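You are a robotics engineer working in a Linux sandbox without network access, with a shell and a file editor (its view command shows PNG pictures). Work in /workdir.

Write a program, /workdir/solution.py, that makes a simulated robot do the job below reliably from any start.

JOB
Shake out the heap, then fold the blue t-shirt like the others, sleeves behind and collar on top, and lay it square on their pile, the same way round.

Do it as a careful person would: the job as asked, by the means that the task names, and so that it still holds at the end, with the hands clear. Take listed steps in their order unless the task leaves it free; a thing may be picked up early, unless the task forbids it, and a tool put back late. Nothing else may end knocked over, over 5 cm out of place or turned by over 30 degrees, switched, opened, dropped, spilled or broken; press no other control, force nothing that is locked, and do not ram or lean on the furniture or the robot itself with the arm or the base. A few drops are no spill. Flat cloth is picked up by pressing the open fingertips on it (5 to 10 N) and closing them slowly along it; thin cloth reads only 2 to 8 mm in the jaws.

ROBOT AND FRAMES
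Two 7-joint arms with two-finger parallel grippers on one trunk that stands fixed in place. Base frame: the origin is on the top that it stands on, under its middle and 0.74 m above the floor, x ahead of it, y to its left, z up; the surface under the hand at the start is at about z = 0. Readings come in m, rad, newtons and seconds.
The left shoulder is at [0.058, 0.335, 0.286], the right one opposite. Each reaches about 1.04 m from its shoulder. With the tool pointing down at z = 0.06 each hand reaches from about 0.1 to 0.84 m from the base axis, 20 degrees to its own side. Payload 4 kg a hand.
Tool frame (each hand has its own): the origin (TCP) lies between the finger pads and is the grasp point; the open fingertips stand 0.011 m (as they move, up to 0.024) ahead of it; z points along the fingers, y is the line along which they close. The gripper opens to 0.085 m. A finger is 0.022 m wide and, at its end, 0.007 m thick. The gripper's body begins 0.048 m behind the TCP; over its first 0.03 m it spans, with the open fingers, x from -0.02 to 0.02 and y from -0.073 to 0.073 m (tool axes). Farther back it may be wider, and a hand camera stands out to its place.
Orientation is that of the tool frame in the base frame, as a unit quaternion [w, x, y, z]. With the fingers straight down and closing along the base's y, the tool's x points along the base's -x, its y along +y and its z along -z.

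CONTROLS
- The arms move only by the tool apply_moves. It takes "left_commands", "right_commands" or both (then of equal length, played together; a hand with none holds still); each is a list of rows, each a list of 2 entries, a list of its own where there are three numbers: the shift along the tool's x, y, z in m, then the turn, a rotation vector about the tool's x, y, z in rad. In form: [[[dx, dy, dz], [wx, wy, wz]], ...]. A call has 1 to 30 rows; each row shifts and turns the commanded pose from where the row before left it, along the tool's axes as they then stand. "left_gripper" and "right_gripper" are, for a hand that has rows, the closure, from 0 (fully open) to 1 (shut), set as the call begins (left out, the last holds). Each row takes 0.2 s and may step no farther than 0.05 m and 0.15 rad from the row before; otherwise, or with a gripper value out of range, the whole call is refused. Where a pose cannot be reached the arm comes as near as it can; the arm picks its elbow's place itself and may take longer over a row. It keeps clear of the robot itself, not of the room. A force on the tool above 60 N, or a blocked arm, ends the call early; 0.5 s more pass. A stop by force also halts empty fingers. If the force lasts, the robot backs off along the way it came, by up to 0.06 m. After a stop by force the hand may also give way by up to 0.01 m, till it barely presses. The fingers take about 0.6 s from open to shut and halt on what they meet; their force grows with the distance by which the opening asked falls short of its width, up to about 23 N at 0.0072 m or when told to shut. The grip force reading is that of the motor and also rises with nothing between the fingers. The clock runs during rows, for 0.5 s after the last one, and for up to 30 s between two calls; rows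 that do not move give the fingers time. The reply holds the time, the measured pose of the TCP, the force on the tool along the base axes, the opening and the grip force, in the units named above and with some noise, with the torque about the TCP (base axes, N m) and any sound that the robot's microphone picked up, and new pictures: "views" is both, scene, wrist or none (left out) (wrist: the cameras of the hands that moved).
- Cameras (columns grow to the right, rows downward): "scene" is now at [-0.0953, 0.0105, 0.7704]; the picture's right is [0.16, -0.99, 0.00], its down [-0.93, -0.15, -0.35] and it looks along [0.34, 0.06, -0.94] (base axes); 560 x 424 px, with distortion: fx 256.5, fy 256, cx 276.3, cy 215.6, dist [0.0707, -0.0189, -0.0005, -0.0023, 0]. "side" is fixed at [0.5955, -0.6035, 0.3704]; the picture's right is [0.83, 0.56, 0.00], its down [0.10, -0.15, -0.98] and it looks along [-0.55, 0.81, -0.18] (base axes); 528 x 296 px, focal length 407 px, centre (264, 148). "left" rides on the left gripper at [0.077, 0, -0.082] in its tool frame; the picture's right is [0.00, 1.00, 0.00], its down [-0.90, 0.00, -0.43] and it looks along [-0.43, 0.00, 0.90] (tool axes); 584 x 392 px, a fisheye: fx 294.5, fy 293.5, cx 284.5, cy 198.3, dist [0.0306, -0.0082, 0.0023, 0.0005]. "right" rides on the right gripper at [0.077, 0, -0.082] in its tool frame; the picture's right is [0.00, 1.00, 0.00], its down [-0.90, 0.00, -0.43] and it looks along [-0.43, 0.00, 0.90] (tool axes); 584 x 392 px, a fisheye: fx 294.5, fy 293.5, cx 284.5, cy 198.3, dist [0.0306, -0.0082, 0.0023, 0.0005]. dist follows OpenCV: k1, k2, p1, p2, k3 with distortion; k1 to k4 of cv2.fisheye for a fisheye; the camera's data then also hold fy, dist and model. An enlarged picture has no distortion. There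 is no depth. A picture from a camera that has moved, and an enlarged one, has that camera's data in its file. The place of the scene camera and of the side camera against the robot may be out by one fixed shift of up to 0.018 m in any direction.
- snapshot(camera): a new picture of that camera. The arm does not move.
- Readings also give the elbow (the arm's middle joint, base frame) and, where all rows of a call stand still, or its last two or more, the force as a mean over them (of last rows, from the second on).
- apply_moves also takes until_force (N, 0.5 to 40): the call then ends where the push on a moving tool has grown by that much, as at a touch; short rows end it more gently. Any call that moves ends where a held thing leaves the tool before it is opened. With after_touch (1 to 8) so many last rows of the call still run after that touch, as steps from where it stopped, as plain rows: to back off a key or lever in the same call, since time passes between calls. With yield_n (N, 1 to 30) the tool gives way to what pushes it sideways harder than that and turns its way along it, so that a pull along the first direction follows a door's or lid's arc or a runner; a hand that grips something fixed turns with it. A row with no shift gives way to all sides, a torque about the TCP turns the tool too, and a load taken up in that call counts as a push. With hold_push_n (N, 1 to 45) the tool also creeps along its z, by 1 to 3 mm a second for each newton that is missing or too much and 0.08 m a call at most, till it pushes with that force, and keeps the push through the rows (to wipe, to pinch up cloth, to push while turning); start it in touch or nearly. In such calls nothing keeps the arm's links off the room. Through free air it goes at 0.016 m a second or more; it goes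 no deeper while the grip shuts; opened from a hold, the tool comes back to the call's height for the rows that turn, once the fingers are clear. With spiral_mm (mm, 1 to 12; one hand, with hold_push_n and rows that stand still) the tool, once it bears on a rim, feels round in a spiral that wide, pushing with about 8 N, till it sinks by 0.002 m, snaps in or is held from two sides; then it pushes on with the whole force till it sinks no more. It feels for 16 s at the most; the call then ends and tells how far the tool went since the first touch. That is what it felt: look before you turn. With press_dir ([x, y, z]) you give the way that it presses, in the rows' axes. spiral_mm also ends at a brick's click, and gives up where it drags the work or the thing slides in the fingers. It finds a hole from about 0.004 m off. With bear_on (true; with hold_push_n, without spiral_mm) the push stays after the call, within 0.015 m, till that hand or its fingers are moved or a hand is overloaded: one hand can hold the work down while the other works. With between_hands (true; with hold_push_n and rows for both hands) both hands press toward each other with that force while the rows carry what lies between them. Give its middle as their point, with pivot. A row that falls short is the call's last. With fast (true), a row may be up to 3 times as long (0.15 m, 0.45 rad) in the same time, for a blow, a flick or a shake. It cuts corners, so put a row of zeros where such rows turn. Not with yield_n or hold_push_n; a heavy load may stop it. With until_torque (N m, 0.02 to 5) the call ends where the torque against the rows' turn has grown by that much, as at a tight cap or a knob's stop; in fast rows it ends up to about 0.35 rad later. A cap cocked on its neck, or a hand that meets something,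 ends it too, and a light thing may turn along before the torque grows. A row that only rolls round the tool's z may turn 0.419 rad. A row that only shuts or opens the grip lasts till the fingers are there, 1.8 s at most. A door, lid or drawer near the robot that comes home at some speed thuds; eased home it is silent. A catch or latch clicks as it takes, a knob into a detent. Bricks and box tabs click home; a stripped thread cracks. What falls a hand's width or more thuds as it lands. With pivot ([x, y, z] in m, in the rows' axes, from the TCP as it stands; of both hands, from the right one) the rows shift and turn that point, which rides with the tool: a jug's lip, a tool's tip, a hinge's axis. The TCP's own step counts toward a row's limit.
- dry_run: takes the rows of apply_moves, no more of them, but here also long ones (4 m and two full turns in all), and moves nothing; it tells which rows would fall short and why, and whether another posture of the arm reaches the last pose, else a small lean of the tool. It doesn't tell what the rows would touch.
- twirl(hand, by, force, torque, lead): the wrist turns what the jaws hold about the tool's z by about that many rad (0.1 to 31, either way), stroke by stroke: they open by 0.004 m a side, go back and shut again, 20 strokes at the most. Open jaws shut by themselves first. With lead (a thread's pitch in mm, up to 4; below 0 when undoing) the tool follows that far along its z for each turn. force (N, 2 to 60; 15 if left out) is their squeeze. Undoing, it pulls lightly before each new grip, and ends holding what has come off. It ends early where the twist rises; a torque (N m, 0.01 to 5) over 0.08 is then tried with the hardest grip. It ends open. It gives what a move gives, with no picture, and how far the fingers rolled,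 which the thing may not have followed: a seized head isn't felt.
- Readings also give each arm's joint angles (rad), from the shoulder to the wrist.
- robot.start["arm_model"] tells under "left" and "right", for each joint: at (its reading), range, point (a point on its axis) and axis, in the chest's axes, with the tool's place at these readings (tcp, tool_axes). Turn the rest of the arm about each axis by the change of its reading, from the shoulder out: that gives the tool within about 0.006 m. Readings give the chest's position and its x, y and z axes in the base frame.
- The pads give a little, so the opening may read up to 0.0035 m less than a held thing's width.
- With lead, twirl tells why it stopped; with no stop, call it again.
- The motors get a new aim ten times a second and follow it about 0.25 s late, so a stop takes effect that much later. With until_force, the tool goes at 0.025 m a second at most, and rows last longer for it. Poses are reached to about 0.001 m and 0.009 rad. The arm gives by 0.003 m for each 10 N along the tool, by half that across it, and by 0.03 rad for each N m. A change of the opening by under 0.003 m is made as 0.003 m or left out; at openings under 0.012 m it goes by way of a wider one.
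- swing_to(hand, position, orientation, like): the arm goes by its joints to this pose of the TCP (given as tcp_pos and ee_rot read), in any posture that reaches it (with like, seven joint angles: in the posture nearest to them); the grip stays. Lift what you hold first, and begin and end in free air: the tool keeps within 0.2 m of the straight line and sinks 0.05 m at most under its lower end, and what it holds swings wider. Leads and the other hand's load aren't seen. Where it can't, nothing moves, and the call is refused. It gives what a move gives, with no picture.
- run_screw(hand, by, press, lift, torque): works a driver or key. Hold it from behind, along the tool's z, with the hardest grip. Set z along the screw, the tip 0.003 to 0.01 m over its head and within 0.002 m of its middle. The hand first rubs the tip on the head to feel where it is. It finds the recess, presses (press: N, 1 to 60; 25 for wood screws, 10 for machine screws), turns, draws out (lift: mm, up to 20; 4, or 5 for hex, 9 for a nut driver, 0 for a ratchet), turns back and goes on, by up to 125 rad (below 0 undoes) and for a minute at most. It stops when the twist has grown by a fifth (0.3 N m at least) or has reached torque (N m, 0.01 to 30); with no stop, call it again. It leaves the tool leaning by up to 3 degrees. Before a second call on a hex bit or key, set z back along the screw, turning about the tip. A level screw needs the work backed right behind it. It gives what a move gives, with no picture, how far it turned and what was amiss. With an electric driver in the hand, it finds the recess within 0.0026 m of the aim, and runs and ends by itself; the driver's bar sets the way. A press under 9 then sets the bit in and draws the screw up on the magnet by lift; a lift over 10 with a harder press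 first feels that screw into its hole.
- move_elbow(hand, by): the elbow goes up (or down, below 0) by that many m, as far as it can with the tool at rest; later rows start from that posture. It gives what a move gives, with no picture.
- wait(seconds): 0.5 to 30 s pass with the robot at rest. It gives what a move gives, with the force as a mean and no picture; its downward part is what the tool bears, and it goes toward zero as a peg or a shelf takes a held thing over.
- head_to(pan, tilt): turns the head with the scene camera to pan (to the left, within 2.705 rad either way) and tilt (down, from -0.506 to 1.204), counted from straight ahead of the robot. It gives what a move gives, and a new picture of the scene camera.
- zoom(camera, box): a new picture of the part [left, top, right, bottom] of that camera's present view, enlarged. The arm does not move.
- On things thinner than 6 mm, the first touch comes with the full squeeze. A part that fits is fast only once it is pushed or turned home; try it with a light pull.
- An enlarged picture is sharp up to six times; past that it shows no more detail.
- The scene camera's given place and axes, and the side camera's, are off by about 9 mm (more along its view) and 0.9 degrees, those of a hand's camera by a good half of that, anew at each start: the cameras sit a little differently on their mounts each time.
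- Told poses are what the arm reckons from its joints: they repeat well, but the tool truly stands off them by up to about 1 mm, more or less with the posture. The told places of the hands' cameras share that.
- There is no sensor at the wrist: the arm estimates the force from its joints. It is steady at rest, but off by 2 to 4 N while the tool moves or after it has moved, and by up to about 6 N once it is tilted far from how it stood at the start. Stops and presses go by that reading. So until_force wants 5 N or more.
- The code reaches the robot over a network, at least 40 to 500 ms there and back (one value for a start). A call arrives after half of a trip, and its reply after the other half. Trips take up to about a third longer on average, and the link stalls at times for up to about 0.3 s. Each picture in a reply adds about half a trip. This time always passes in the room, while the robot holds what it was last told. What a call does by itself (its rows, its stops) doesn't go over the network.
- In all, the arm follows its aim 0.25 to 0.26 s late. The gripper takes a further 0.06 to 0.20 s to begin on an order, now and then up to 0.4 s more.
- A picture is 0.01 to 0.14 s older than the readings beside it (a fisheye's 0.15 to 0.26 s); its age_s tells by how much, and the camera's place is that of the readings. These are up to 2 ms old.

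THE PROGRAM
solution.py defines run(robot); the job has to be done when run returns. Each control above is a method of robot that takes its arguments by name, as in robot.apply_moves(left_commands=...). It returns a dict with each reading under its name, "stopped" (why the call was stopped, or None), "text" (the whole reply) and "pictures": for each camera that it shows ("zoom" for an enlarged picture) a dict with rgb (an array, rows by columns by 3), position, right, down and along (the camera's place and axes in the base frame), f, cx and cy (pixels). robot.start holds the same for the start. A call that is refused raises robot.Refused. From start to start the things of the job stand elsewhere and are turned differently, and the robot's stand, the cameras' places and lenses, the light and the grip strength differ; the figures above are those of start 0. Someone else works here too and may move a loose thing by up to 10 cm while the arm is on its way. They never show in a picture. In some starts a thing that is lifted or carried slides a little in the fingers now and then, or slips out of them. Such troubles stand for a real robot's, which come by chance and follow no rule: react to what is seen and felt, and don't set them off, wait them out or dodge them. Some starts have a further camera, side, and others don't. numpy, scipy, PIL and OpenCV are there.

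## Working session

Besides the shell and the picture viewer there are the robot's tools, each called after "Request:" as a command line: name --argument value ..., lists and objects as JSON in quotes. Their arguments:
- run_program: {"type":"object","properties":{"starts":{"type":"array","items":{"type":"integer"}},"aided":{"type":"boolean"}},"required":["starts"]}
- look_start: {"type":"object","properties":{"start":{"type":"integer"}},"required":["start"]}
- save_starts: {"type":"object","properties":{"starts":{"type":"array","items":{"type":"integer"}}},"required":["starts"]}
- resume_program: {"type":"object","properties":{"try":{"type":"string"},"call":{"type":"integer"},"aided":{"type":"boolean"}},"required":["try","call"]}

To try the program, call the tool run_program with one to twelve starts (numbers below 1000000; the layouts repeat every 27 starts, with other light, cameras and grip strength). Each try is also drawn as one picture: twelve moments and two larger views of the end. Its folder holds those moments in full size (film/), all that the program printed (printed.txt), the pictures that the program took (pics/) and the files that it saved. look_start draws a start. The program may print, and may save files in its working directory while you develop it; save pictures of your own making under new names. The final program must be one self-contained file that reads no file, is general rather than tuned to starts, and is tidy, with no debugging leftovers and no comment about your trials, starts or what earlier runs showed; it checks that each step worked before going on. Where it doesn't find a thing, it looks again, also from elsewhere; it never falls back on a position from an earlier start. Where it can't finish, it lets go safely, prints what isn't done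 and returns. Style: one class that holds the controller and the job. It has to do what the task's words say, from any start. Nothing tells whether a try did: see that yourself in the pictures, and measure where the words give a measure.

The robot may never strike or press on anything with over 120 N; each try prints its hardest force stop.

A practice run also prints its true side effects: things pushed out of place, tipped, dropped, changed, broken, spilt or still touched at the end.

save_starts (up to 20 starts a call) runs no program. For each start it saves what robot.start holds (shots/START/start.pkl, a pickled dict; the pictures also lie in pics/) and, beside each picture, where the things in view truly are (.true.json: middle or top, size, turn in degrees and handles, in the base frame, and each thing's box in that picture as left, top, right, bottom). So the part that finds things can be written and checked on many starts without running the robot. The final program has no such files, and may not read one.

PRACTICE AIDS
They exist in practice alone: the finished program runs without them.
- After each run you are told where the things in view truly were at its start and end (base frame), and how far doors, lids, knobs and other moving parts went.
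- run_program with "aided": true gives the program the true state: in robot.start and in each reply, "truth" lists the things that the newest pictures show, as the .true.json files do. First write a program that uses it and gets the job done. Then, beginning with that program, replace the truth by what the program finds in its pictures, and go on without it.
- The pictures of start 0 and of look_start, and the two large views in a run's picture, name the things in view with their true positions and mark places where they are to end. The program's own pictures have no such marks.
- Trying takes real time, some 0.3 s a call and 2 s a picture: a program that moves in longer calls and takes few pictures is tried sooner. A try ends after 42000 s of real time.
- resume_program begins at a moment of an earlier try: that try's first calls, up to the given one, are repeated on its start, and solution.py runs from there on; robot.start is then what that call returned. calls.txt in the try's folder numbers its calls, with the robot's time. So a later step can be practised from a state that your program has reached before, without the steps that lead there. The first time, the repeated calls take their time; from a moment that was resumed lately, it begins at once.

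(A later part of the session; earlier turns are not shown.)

Request:
run_program --starts '[0]' --aided true

```text
start 0: the program ran to its end; ended at 146 s after 44 calls; force stops 0; side effects: none; picture: runs/017_start0/film.png
truly, at the start (base frame, m): blue t-shirt middle [0.154, 0.104, 0.033], its own corners (two of the hem, then the upper outer ends) [[0.204, 0.051, 0.002], [0.155, 0.092, 0.002], [0.193, 0.202, 0.001], [0.138, 0.008, 0.001]], the middle of its top edge [0.102, 0.179, 0.002], 20% lying open; washing basin middle [0.519, 0.055, 0.043], turned -48.0 degrees
truly, at the end (base frame, m): blue t-shirt middle [0.154, 0.104, 0.033], its own corners (two of the hem, then the upper outer ends) [[0.204, 0.051, 0.002], [0.155, 0.092, 0.002], [0.193, 0.202, 0.001], [0.138, 0.008, 0.001]], the middle of its top edge [0.102, 0.179, 0.002], 20% lying open
t 1798474911.1411126
t 1798475352.928972
real 442 clock 146.3
```

```bash
cd /workdir; ls runs | tail -5; grep PROBE /workdir/runs/017_start0/log.txt; wc -l dev/src/*; cat dev/x4.py
```

```text
016_start178
016_start181
016_start183
016_start184
017_start0
PROBE [1, -1] 0.0 half at row n = 0.087 - 0.002 n every row is in reach
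PROBE [1, -1] 0.12 half at row n = 0.087 - 0.002 n every row is in reach
PROBE [-1, -1] 0.0 half at row n = 0.087 - 0.002 n every row is in reach
PROBE [-1, -1] 0.12 half at row n = 0.087 - 0.002 n every row is in reach
PROBE [1, 1] 0.0 half at row n = 0.087 - 0.002 n every row is in reach
PROBE [1, 1] 0.12 half at row n = 0.087 - 0.002 n every row is in reach
PROBE [-1, 1] 0.0 half at row n = 0.087 - 0.002 n every row is in reach
PROBE [-1, 1] 0.12 half at row n = 0.087 - 0.002 n every row is in reach
  143 dev/src/a_head.py
  298 dev/src/b_motion.py
  329 dev/src/c_see.py
   57 dev/src/d_room.py
  260 dev/src/e_cloth.py
  215 dev/src/f_job.py
 1302 total


def trial(f, robot):
    print('t', time.time())
    f.park(); f.basin = box((0.55, 0), 0, (0.25, 0.25), 0.09)
    mid, ang = np.array([0.36, 0.0]), np.radians(70)
    for flips in ((-1, 1), (0, 1), (-1, 0), (0, 0)):
        for lean in (0.0, 0.12):
            yaw = ang + np.pi / 2; out = unit(yaw)
            ch = {h: [waypoint(mid + SIDE[h] * 0.13 * out, 0.2, yaw + np.pi * k, FIXED, SIDE[h] * lean * out)] for h, k in zip(HANDS, flips)}
            plan = f.easiest([f.draft({h: [f.parked(h, r[0]), *r] for h, r in ch.items()})], [])
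            try:
                f.set_out(plan, gap=0.06)
            except Setback as e:
                f.log('FAILED', e); f.park(); continue
            cam = [round(float(SIDE[h] * f.pose(h)[1].as_matrix()[:2, 0] @ out)) for h in HANDS]
            rows = f.rows(f.shifted({h: [np.r_[-SIDE[h] * 0.045 * out, 0]] + [np.r_[-SIDE[h] * s * out, 0] for s in 0.045 + 0.002 * np.arange(1, 29)] for h in HANDS}), 0.049)
            r = robot.dry_run(left_commands=rows['left'], right_commands=rows['right'])
            f.log('PROBE', cam, lean, 'half at row n = 0.087 - 0.002 n', r['text'][:700])
            f.follow(plan, 1, 0)
    print('t', time.time())
```

```bash
cd /workdir/dev; cat src/a_head* src/b_motion*
```

```text
"""Shakes out a heaped blue t-shirt, folds it like those on the pile and lays it on top of them."""
import itertools
from collections import Counter
from contextlib import suppress
from types import SimpleNamespace

import cv2
import numpy as np
from scipy.ndimage import map_coordinates
from scipy.optimize import least_squares, minimize
from scipy.spatial.transform import Rotation

HANDS = ("left", "right")
SIDE = {"left": 1, "right": -1}

# The robot: link lengths, and balls (x, y, z, radius) that stand for its shape.
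UPPER_ARM, FOREARM, WRIST_TO_TCP, TCP_TO_TIP, FULL_GAP = 0.4208, 0.3143, 0.3095, 0.024, 0.085
HAND_BALLS = np.array([
    [0, 0.015, 0.008, 0.014], [0, -0.015, 0.008, 0.014], [0, 0.024, -0.03, 0.018], [0, -0.024, -0.03, 0.018],
    [0, 0.036, -0.068, 0.026], [0, -0.036, -0.068, 0.026], [0, 0, -0.115, 0.042], [0.077, 0, -0.092, 0.038],
    [0.055, 0, -0.16, 0.04], [0, 0, -0.18, 0.046], [0, 0, -0.245, 0.046], [0, 0, -0.31, 0.052]])
UPPER_ARM_BALLS = np.array([[0.32, 0, 0, 0.066], [0.24, 0, 0, 0.068], [0.16, 0.015, 0, 0.072], [0.08, 0.01, 0, 0.068],
                            [0, 0.03, 0, 0.072], [0, -0.015, 0, 0.08]])
ARM_RADII = np.r_[HAND_BALLS[:, 3], 0.045, 0.045, 0.05, 0.055, UPPER_ARM_BALLS[:, 3]]
JOINT_MARGINS = np.array([[0.12, 0.1, 0.12, 0.35, 0.15, 0.12, 0.15], [-0.12, -0.1, -0.12, -0.08, -0.15, -0.12, -0.15]]).T
STEEPEST_LEAN = 0.95
MAST_BALLS = np.array(
    [[0, 0, 0.02, 0.05], [0, 0, 0.07, 0.045], [0.055, 0, 0.095, 0.035], [-0.055, 0, 0.095, 0.035], [-0.09, 0, 0.8, 0.095]]
    + [[-0.17 * (z - 0.1), 0, z, 0.037 - 0.03 * z] for z in np.arange(0.15, 0.73, 0.05)])
PARK = {hand: np.array([0.33, 0.54 * SIDE[hand]]) for hand in HANDS}
PARK_HEIGHT, HANG_HEIGHT, FETCH_HEIGHT = 0.23, 0.47, 0.38
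PASSAGE = ((0.17, 0.14), (0, 0.165))
HANDIEST = np.array([0.42, 0.04])
FRONT_VIEW = dict(pan=0.0, tilt=1.05)

# How far a waypoint lets the tool stray: in yaw, in lean and from level fingertips (rad), and from its place (m).
FREE, LOOSE, HANG, CARRY = (1.0, 0.6, 9, 0), (0.7, 0.45, 9, 0), (0.45, 0.6, 9, 0.012), (0.3, 0.45, 9, 0)
PLACE, PINCH, FIXED, ROAM = (0.12, 0.25, 9, 0), (0.12, 0.35, 0.01, 0), (0.004, 0.004, 9, 0), (1.5, 0.6, 9, 0.025)
THREAD, TRAIL, LEAVE = (0.25, 0.6, 9, 0.04), (0.15, 0.6, 9, 0.012), (0.2, 0.25, 9, 0.012)

# The things. A t-shirt's outline is given as (along, across), from the middle of its hem.
BASIN_HALF, BASIN_HEIGHT = np.array([0.1475, 0.1125]), 0.085
BASIN_SEARCH = (np.array([0.55, 0.0]), 0.3)
HEAP_HEIGHT, PILE_HEIGHT, COLLAR_RISE = 0.115, 0.04, 0.012
PILE_HALF, PILE_TOLERANCE = np.array([0.1145, 0.0945]), 0.025
MOST_STEPS = 26
HALF_OUTLINE = np.array([[0, 0.154], [0.24, 0.158], [0.25, 0.195], [0.305, 0.215], [0.38, 0.165], [0.415, 0.068], [0.43, 0.05], [0.416, 0.02]])
OUTLINE = np.vstack([HALF_OUTLINE, HALF_OUTLINE[::-1] * [1, -1]])
SHIRT_LENGTH, HEM_WIDTH = OUTLINE[:, 0].max(), 2 * OUTLINE[0, 1]
PRINT_AT = np.array([0.273, 0])
HALF_HUNG = np.array([[-0.02, 0.23], [0.04, 0.23], [0.1, 0.16], [0.31, 0.155]])
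HUNG_OUTLINE = np.vstack([HALF_HUNG, HALF_HUNG[::-1] * [1, -1]])
SHIRT_AREA = cv2.contourArea(OUTLINE.astype(np.float32))
STATIONS = np.arange(0.05, 0.38, 0.02)
CELL = 0.003


class Unfinished(Exception):
    """The job cannot be carried on."""


class Setback(Exception):
    """A step went wrong, so the shirt has to be looked at afresh."""


class Blocked(Setback):
    """A step cannot be done with the shirt where it lies."""


def unit(angle):
    return np.stack([np.cos(angle), np.sin(angle)], -1)


def bearing(vector):
    return np.arctan2(vector[..., 1], vector[..., 0])


def length(vector):
    return np.linalg.norm(vector, axis=-1)


def wrap(angle):
    return (angle + np.pi) % (2 * np.pi) - np.pi


def turned(points, angle):
    """Plane points turned about the origin."""
    x, y = np.moveaxis(np.asarray(points, float), -1, 0)
    return np.stack([x * np.cos(angle) - y * np.sin(angle), x * np.sin(angle) + y * np.cos(angle)], -1)


def lifted(places, height):
    return np.concatenate([places, np.full_like(places[..., :1], height)], -1)


def box(centre, angle, half, height=0.0):
    return SimpleNamespace(centre=np.array(centre, float), angle=angle, half=np.array(half, float), height=height)


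def local(frame, points):
    return turned(points - frame.centre, -frame.angle)


def placed(frame, points):
    return frame.centre + turned(points, frame.angle)


def box_distance(shape, points):
    """Distance of plane points from a rectangle, negative inside it."""
    over = np.abs(local(shape, points)) - shape.half
    return length(np.maximum(over, 0)) + np.minimum(over.max(-1), 0)


def box_corners(shape):
    return placed(shape, shape.half * [[1, 1], [-1, 1], [-1, -1], [1, -1]])


def along_edges(polygon, count):
    """So many evenly spaced points round a polygon."""
    ring = np.vstack([polygon, polygon[:1]])
    run = np.r_[0, np.cumsum(length(np.diff(ring, axis=0)))]
    at = np.linspace(0, run[-1], count, endpoint=False)
    return np.stack([np.interp(at, run, ring[:, 0]), np.interp(at, run, ring[:, 1])], -1)


def waypoint(place, height, yaw, freedom, lean=(0, 0), firmness=0):
    """A place for the fingertips. The jaws close across the yaw. The lean is the level part of the way from the fingertips
    to the wrist; the firmness tells how strictly it holds along the yaw."""
    return np.r_[place, height, yaw, lean, freedom, firmness]


class ShirtFolder:
    def __init__(self, robot):
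        self.robot, self.state = robot, robot.start
        self.model = {hand: SimpleNamespace(**{key: np.array(value) for key, value in model.items()})
                      for hand, model in robot.start["arm_model"].items() if hand in HANDS}
        self.chest = np.array(robot.start["chest position"])
        self.shoulder = {hand: self.chest + np.r_[model.point[0, :2], model.point[1, 2]] for hand, model in self.model.items()}
        columns = [[*self.shoulder[hand][:2], z, 0.05 + 0.04 * z] for hand in HANDS for z in np.linspace(0.04, 0.29, 5)]
        self.body = np.vstack([MAST_BALLS, columns])
        self.mount = {camera: np.zeros(9) for camera in ("scene",) + HANDS}
        self.view = self.table = self.basin = self.basin_way = self.pile = None
        self.tucked, self.failures, self.chance = None, Counter(), np.random.default_rng(0)

    # ---- Planning: the fingertips' way is given, the arms' postures along it are chosen ----

    def azimuth(self, hand, place):
        return bearing(np.asarray(place)[..., :2] - self.shoulder[hand][:2])

    def posture(self, hand, joints):
        """The tool's pose at these joint angles, the joints' axes, and balls that stand for the arm."""
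        model = self.model[hand]
        turns = Rotation.from_rotvec(((joints - model.at)[..., None] * model.axis).reshape(-1, 3)).as_matrix()
        frame, place = np.broadcast_to(np.eye(3), (*joints.shape[:-1], 3, 3)), self.chest
        points, hinges = [], []
        for turn, link, axis in zip(np.moveaxis(turns.reshape(*joints.shape, 3, 3), -3, 0),
                                    np.diff(model.point, axis=0, prepend=0), model.axis):
            place = place + frame @ link
            points.append(place), hinges.append(frame @ axis)
            frame = frame @ turn
        tcp, axes = place + frame @ (model.tcp - model.point[6]), frame @ model.tool_axes.T
        balls = [tcp[..., None, :] + HAND_BALLS[:, :3] @ np.swapaxes(axes, -1, -2),
                 points[5][..., None, :] + np.linspace(0.25, 1, 4)[:, None] * (points[3] - points[5])[..., None, :],
                 points[1][..., None, :] + UPPER_ARM_BALLS[:, :2] @ np.stack([(points[3] - points[1]) / UPPER_ARM, hinges[1]], -2)]
        return SimpleNamespace(joints=joints, tcp=tcp, axes=axes, points=np.stack(points, -2), hinges=np.stack(hinges, -2),
                               balls=np.concatenate(balls, -2))

    def elbow_up(self, hand, route):
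        """Rough joint angles along a route, with the tool upright and the arm in front of the mast."""
        arm = route[:, :3] + (0, 0, WRIST_TO_TCP + TCP_TO_TIP) - self.shoulder[hand]
        azimuth, radius = np.unwrap(bearing(arm)), np.maximum(length(arm[:, :2]), 0.26)
        behind = (SIDE[hand] * route[:, 1] < 0) & (SIDE[hand] * azimuth < -1.48)
        azimuth[behind], radius[behind] = -1.75 * SIDE[hand], 0.53
        chord = np.minimum(np.hypot(radius, arm[:, 2]), 0.68)
        pitch = np.arctan2(radius, arm[:, 2]) - np.arccos((UPPER_ARM ** 2 + chord ** 2 - FOREARM ** 2) / (2 * UPPER_ARM * chord))
        bend = np.arccos((chord ** 2 - UPPER_ARM ** 2 - FOREARM ** 2) / (2 * UPPER_ARM * FOREARM))
        spin, zero = np.sign(self.model[hand].axis[0, 2]), 0 * pitch
        return np.stack([spin * azimuth, pitch, zero, bend, zero, np.pi - pitch - bend, spin * (route[:, 3] - azimuth - np.pi)], -1)

    @staticmethod
    def overlap(balls, radii, others, other_radii):
        """How far each ball comes too near to the nearest of the others."""
        squares = (balls ** 2).sum(-1)[..., None] + (others ** 2).sum(-1)[..., None, :] - 2 * balls @ np.swapaxes(others, -1, -2)
        return np.maximum(0.012 + radii - (np.sqrt(np.abs(squares)) - other_radii).min(-1), 0) / 0.004

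    @staticmethod
    def headroom(balls, things):
        """How far each ball of an arm is from the things and, unless it stands for a finger, from the table."""
        gaps = [np.maximum(box_distance(thing, balls[..., :2]), balls[..., 2] - thing.height) for thing in things]
        return np.min(gaps + [balls[..., 2] + np.where(np.arange(len(ARM_RADII)) < 4, 1, 0.008)], 0) - ARM_RADII

    def strain(self, hand, arm, route, things):
        """What speaks against an arm's postures along a route, as residuals for each waypoint."""
        _, jaws, down = np.moveaxis(arm.axes, -1, 0)
        limits, tilt = self.model[hand].range + JOINT_MARGINS, down + np.c_[route[:, 4:6], np.sqrt(1 - length(route[:, 4:6]) ** 2)]
        excess = np.concatenate([
            (np.abs(arm.joints - limits.mean(1)) - np.ptp(limits, axis=1) / 2) / 0.04,
            (0.6 - np.hypot(arm.joints[..., [1, 5]], np.cos(arm.joints[..., [2, 4]]))) / 0.08,
            (0.016 - self.headroom(arm.balls, things)) / 0.004, (down[..., 2:] + np.cos(STEEPEST_LEAN)) / 0.04], -1)
        return np.concatenate([
            (arm.tcp + TCP_TO_TIP * down - route[:, :3]) / (0.003 + route[:, 9:10] * (1, 1, 0.3)),
            tilt / route[:, 7:8], (tilt[..., :2] * unit(route[:, 3])).sum(-1, keepdims=True) * route[:, 10:],
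            wrap(bearing(jaws) - np.pi / 2 - route[:, 3])[..., None] / route[:, 6:7], jaws[..., 2:] / route[:, 8:9],
            arm.joints[..., [4, 6]] / 6, np.maximum(excess, 0),
            self.overlap(arm.balls[..., :18, :], ARM_RADII[:18], self.body[:, :3], self.body[:, 3]),
            self.overlap(arm.balls[..., :10, :], ARM_RADII[:10], arm.balls[..., 16:, :], ARM_RADII[16:])], -1)

    def draft(self, routes, onward=False, handicap=0):
        """A rough plan, with more waypoints between the given ones. Onward ones start from the arms' present postures."""
        keys = [0]
        for step in np.abs(np.diff(np.array(list(routes.values())), axis=1)).max(0):
            keys.append(keys[-1] + int(max(length(step[:3]) / 0.11, step[3] / 0.7)) + 1)
        plan = SimpleNamespace(hands=tuple(routes), keys=keys, onward=onward, handicap=handicap, routes={}, arms={})
        for hand, route in routes.items():
            route, column = np.array(route), self.shoulder[hand][:2]
            table = np.c_[route, np.minimum(length(route[:, :2] - column), 0.3), route[:, 6] == FREE[0]]
            *dense, least, free = (np.interp(np.arange(keys[-1] + 1), keys, entry) for entry in table.T)
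            plan.routes[hand] = dense = np.transpose(dense)
            dense[:, :2] += (np.maximum(least - length(dense[:, :2] - column), 0) * (free > 0))[:, None] * unit(self.azimuth(hand, dense))
            joints = self.elbow_up(hand, dense)
            if onward:
                joints[:, 1] *= np.sign(np.cos(self.joints(hand)[2]))
                joints += self.joints(hand) - joints[0]
            plan.arms[hand] = self.posture(hand, joints)
        return plan

    def refine(self, plan, things, rounds):
        """Fits a plan's joint angles to its routes by damped Gauss-Newton steps.

        The arms follow rows with the least joint motion, so swinging an elbow round under a still tool is costly here."""
        joints = np.hstack([plan.arms[hand].joints for hand in plan.hands])
        count, width = joints.shape
        parts = {hand: slice(7 * index, 7 * index + 7) for index, hand in enumerate(plan.hands)}
        idle = [self.posture(hand, self.joints(hand)).balls for hand in HANDS if hand not in parts]
        nudges, index = np.vstack([np.zeros(width), 1e-4 * np.eye(width)])[:, None], np.arange(count)

        def judge(candidate):
            arms = {hand: self.posture(hand, (candidate + nudges)[..., part]) for hand, part in parts.items()}
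            one, other = [arm.balls for arm in arms.values()] + idle
            misses = [arm.tcp + TCP_TO_TIP * arm.axes[..., 2] - plan.routes[hand][:, :3] for hand, arm in arms.items()]
            terms = np.concatenate([self.strain(hand, arm, plan.routes[hand], things) for hand, arm in arms.items()]
                                   + [(misses[0] - misses[-1]) / 0.015, self.overlap(one, ARM_RADII, other, ARM_RADII)], -1)
            stiffness = np.tile(np.eye(width) / 0.5 ** 2, (count - 1, 1, 1))
            for hand, arm in arms.items():
                points, hinges = ((entry[0, 1:] + entry[0, :-1]) / 2 for entry in (arm.points, arm.hinges))
                swing = np.linalg.svd(np.concatenate([np.cross(hinges, points), hinges], -1))[0][..., -1] / 0.04
                stiffness[:, parts[hand], parts[hand]] += swing[:, None] * swing[..., None]
            steps = np.diff(candidate, axis=0)
            pulls = np.einsum("nij,nj->ni", stiffness, steps)
            return (terms[0] ** 2).sum() + (pulls * steps).sum(), terms, stiffness, pulls

        best, damping = judge(joints), 100.0
        for _ in range(rounds):
            cost, terms, stiffness, pulls = best
            slopes = (terms[1:] - terms[0]) / 1e-4
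            normal = np.zeros((count, width, count, width))
            normal[index, :, index] = np.einsum("inm,jnm->nij", slopes, slopes) + damping * np.eye(width)
            normal[0, :, 0] += 1e9 * plan.onward * np.eye(width)
            for first, second in itertools.product((0, 1), repeat=2):
                normal[index[:-1] + first, :, index[:-1] + second] += stiffness * (-1) ** (first + second)
            gradient = np.einsum("inm,nm->ni", slopes, terms[0]) - np.diff(pulls, axis=0, prepend=0, append=0)
            step = np.linalg.solve(normal.reshape(joints.size, -1), -gradient.ravel()).reshape(joints.shape)
            step /= np.maximum(np.abs(step).max(1, keepdims=True) / 0.25, 1)
            trial = judge(joints + step)
            steps = np.diff(joints + step, axis=0)
            gain = cost - (trial[1][0] ** 2).sum() - np.einsum("ni,nij,nj", steps, stiffness, steps)
            if gain > 0:
                joints, best = joints + step, trial
            damping *= 1 / 3 if gain > 0 else 5
            if 0 < gain < 0.003 * cost and damping < 10 or damping > 1e6:
                break
        plan.cost, plan.strain, plan.terms, plan.clear = best[0], (best[1][0] ** 2).sum(-1).max(), best[1][0], True
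        for hand, part in parts.items():
            plan.arms[hand] = arm = self.posture(hand, joints[:, part])
            miss = (plan.routes[hand][:, :3] - TCP_TO_TIP * arm.axes[..., 2] - arm.tcp) * (plan.routes[hand][:, 9:10] == 0)
            arm.tcp = arm.tcp + miss
            plan.clear &= length(miss).max() < 0.02 and self.headroom(arm.balls + miss[:, None], things).min() > 0.004
        return plan

    def easiest(self, drafts, things):
        """The best of some drafts, refined. After failures, the less easy ones get their chance."""
        for plan in drafts:
            plan.handicap += 30 * self.failures.total() * self.chance.random()
        for rounds, kept in ((8, 4), (40, 2), (80, 1)):
            drafts = sorted((self.refine(plan, things, rounds) for plan in drafts), key=lambda plan: plan.cost + plan.handicap)[:kept]
        return drafts[0]

    def parked(self, hand, near=None):
        """The waypoint off to the side, with the wrist rolled as it is at the waypoint near."""
        roll = 0 if near is None else np.clip(near[3] - self.azimuth(hand, near) - np.pi, -2.6, 2.6)
        return waypoint(PARK[hand], PARK_HEIGHT, self.azimuth(hand, PARK[hand]) + np.pi + roll, FREE)

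    def drafts(self, choices, back=True, flip=np.pi):
        """Drafts from the parking places along each choice of routes, for all flips of the yaws that the wrists allow."""
        found = []
        for routes in choices:
            variants = []
            for hand, route in routes.items():
                route = np.array(route)
                roll = self.elbow_up(hand, route)[route[:, 6] < LOOSE[0], 6] * np.sign(self.model[hand].axis[0, 2])
                turns = [turn for turn in flip * np.arange(-6, 7) if np.abs(roll + turn).max() < 3.6]
                flipped = [route + turn * np.eye(route.shape[1])[3] for turn in turns or [-flip * np.round(roll.mean() / flip)]]
                variants.append([[self.parked(hand, r[0]), *r] + [self.parked(hand, r[-1])] * back for r in flipped])
            found += [self.draft(dict(zip(routes, variant))) for variant in itertools.product(*variants)]
        return found

    # ---- Moving ----

    def call(self, control, **arguments):
        try:
            reply = getattr(self.robot, control)(**arguments)
        except self.robot.Refused as refusal:
            self.state = self.robot.wait(seconds=0.5)
            raise Blocked(f"{control} was refused: {refusal}") from refusal
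        if "left_tcp_pos" in reply:
            self.state = reply
        return reply

    def joints(self, hand):
        return np.array(self.state[hand + "_joint angles"])

    def pose(self, hand):
        return np.array(self.state[hand + "_tcp_pos"]), Rotation.from_quat(np.roll(self.state[hand + "_ee_rot"], -1))

    def here(self, hand):
        """The hand's present pose as a waypoint."""
        tcp, rotation = self.pose(hand)
        _, jaws, down = rotation.as_matrix().T
        usual = self.azimuth(hand, tcp) + np.pi + np.sign(self.model[hand].axis[0, 2]) * self.joints(hand)[4::2].sum()
        tip = tcp + TCP_TO_TIP * down
        return waypoint(tip[:2], tip[2], usual + wrap(bearing(jaws) - np.pi / 2 - usual), CARRY, -down[:2])

    def rows(self, poses, step):
        """Rows from where the hands stand through poses, a list of (TCP, rotation) for each hand."""
        rows = {hand: [] for hand in poses}
        last = {hand: self.pose(hand) for hand in poses}
        for goals in zip(*poses.values()):
            moves = {hand: (goal[0] - last[hand][0], (last[hand][1].inv() * goal[1]).as_rotvec())
                     for hand, goal in zip(poses, goals)}
            count = int(max(max(length(shift) / step, length(turn) / max(3 * step, 0.1)) for shift, turn in moves.values())) + 1
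            for hand, goal in zip(poses, goals):
                shift, turn = moves[hand]
                frames = last[hand][1] * Rotation.from_rotvec(np.arange(count)[:, None] / count * turn)
                rows[hand] += [[row.tolist(), (turn / count).tolist()] for row in frames.inv().apply(shift / count)]
                last[hand] = goal
        return rows

    def move(self, poses, step=0.049, gap=None, rest=0, **options):
        """Moves through poses after some rows of rest; gap sets the jaws as the move begins. A load goes in short stages."""
        rows = self.rows(poses, step)
        rows = {hand: [[[0, 0, 0], [0, 0, 0]]] * rest + rows[hand] for hand in rows}
        if gap is not None:
            options.update({hand + "_gripper": max(1 - gap / FULL_GAP, 0) for hand in rows})
        count, loaded = len(next(iter(rows.values()))), min(self.state[hand + "_finger_gap"] for hand in rows) < 0.012
        stage = 8 if "until_force" in options else 10 if loaded else 30
        for part in np.array_split(np.arange(count), -(-count // stage)):
            reply = self.call("apply_moves", **{hand + "_commands": [rows[hand][i] for i in part] for hand in rows}, **options)
            if reply["stopped"] or "out of reach" in reply["text"]:
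                break
        return reply

    def shifted(self, shifts):
        """Poses for moves of the hands, by lists of shifts from where they stand."""
        return {hand: [(self.pose(hand)[0] + shift, self.pose(hand)[1]) for shift in shifts[hand]] for hand in shifts}

    @staticmethod
    def stretch_of(plan, first, last):
        """A plan's poses from its waypoint first to its waypoint last, forward or backward, without the first."""
        sense = 1 if last > first else -1
        span = range(plan.keys[first] + sense, plan.keys[last] + sense, sense)
        return {hand: [(arm.tcp[i], Rotation.from_matrix(arm.axes[i])) for i in span] for hand, arm in plan.arms.items()}

    def travel(self, poses, **options):
        """Moves through poses to the last one, even if something slips from the jaws or an arm lags on the way."""
        for _ in range(3):
            reply = self.move(poses, **options)
            gaps = self.nearest(poses)
            if gaps[-1] < 0.015 and not reply["stopped"]:
                return reply
            if reply["stopped"] and "left the tool" not in reply["stopped"]:
                break
            poses = {hand: poses[hand][min(gaps.argmin() + 1, len(gaps) - 1):] for hand in poses}
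        raise Blocked(reply["stopped"] or "an arm fell short")

    def follow(self, plan, first, last, **options):
        return self.travel(self.stretch_of(plan, first, last), **options)

    def nearest(self, poses):
        """How far the hands are from each of some poses."""
        return np.max([length([tcp for tcp, _ in poses[hand]] - self.pose(hand)[0]) for hand in poses], 0)

    def retrace(self, plan, first, last):
        """Goes back to a plan's waypoint first, from wherever the hands stand on the way to its waypoint last."""
        poses = self.stretch_of(plan, last, first)
        nearest = self.nearest(poses).argmin()
        self.travel({hand: poses[hand][nearest:] for hand in poses}, step=0.035)

    def withdraw(self, plan, first):
        """Takes the empty hands along the rest of a plan. If an arm sticks, they go on by their joints, stage by stage."""
        last = len(plan.keys) - 1
        try:
            self.follow(plan, first, last)
        except Blocked:
            reached = plan.keys[first] + 1 + self.nearest(self.stretch_of(plan, first, last)).argmin()
            for index, hand in itertools.product([key for key in plan.keys if key >= reached], plan.hands):
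                with suppress(Blocked):
                    self.swing(hand, plan.arms[hand], index)
            self.park()

    def swing(self, hand, arm, index=0):
        """Takes an arm by its joints to one of its planned postures."""
        orientation = np.roll(Rotation.from_matrix(arm.axes[index]).as_quat(), 1)
        return self.call("swing_to", hand=hand, position=arm.tcp[index].tolist(), orientation=orientation.tolist(),
                         like=arm.joints[index].tolist())

    def set_out(self, plan, **options):
        """Takes the parked hands to a plan's first waypoint."""
        if not plan.clear:
            raise Blocked("there is no room for the hands")
        for hand, arm in plan.arms.items():
            self.swing(hand, arm)
        return self.follow(plan, 0, 1, **options)

    def park(self):
        """Lets go, lifts the hands clear and takes them aside, if need be by way of a place in front."""
        def away():
            return sorted((hand for hand in HANDS if length(self.pose(hand)[0][:2] - PARK[hand]) > 0.03),
                          key=lambda hand: -SIDE[hand] * self.pose(hand)[0][1])

        for hand in away():
            rise = max(0.2 - self.pose(hand)[0][2], 0)
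            self.move(self.shifted({hand: [(0, 0, rise)]}), gap=max(self.state[hand + "_finger_gap"], 0.03), rest=1)
        for via in (None, None, (0.15, 0.1), (0.4, 0.1), (0.4, 0.3)):
            for hand in away():
                goal = self.parked(hand, self.here(hand))
                stops = [goal] if via is None else [waypoint(np.multiply(via, (1, SIDE[hand])), 0.3, np.pi, FREE), goal]
                for stop in stops:
                    with suppress(Blocked):
                        self.swing(hand, self.posture(hand, self.elbow_up(hand, stop[None])))
        if away():
            raise Unfinished("an arm is stuck")
```

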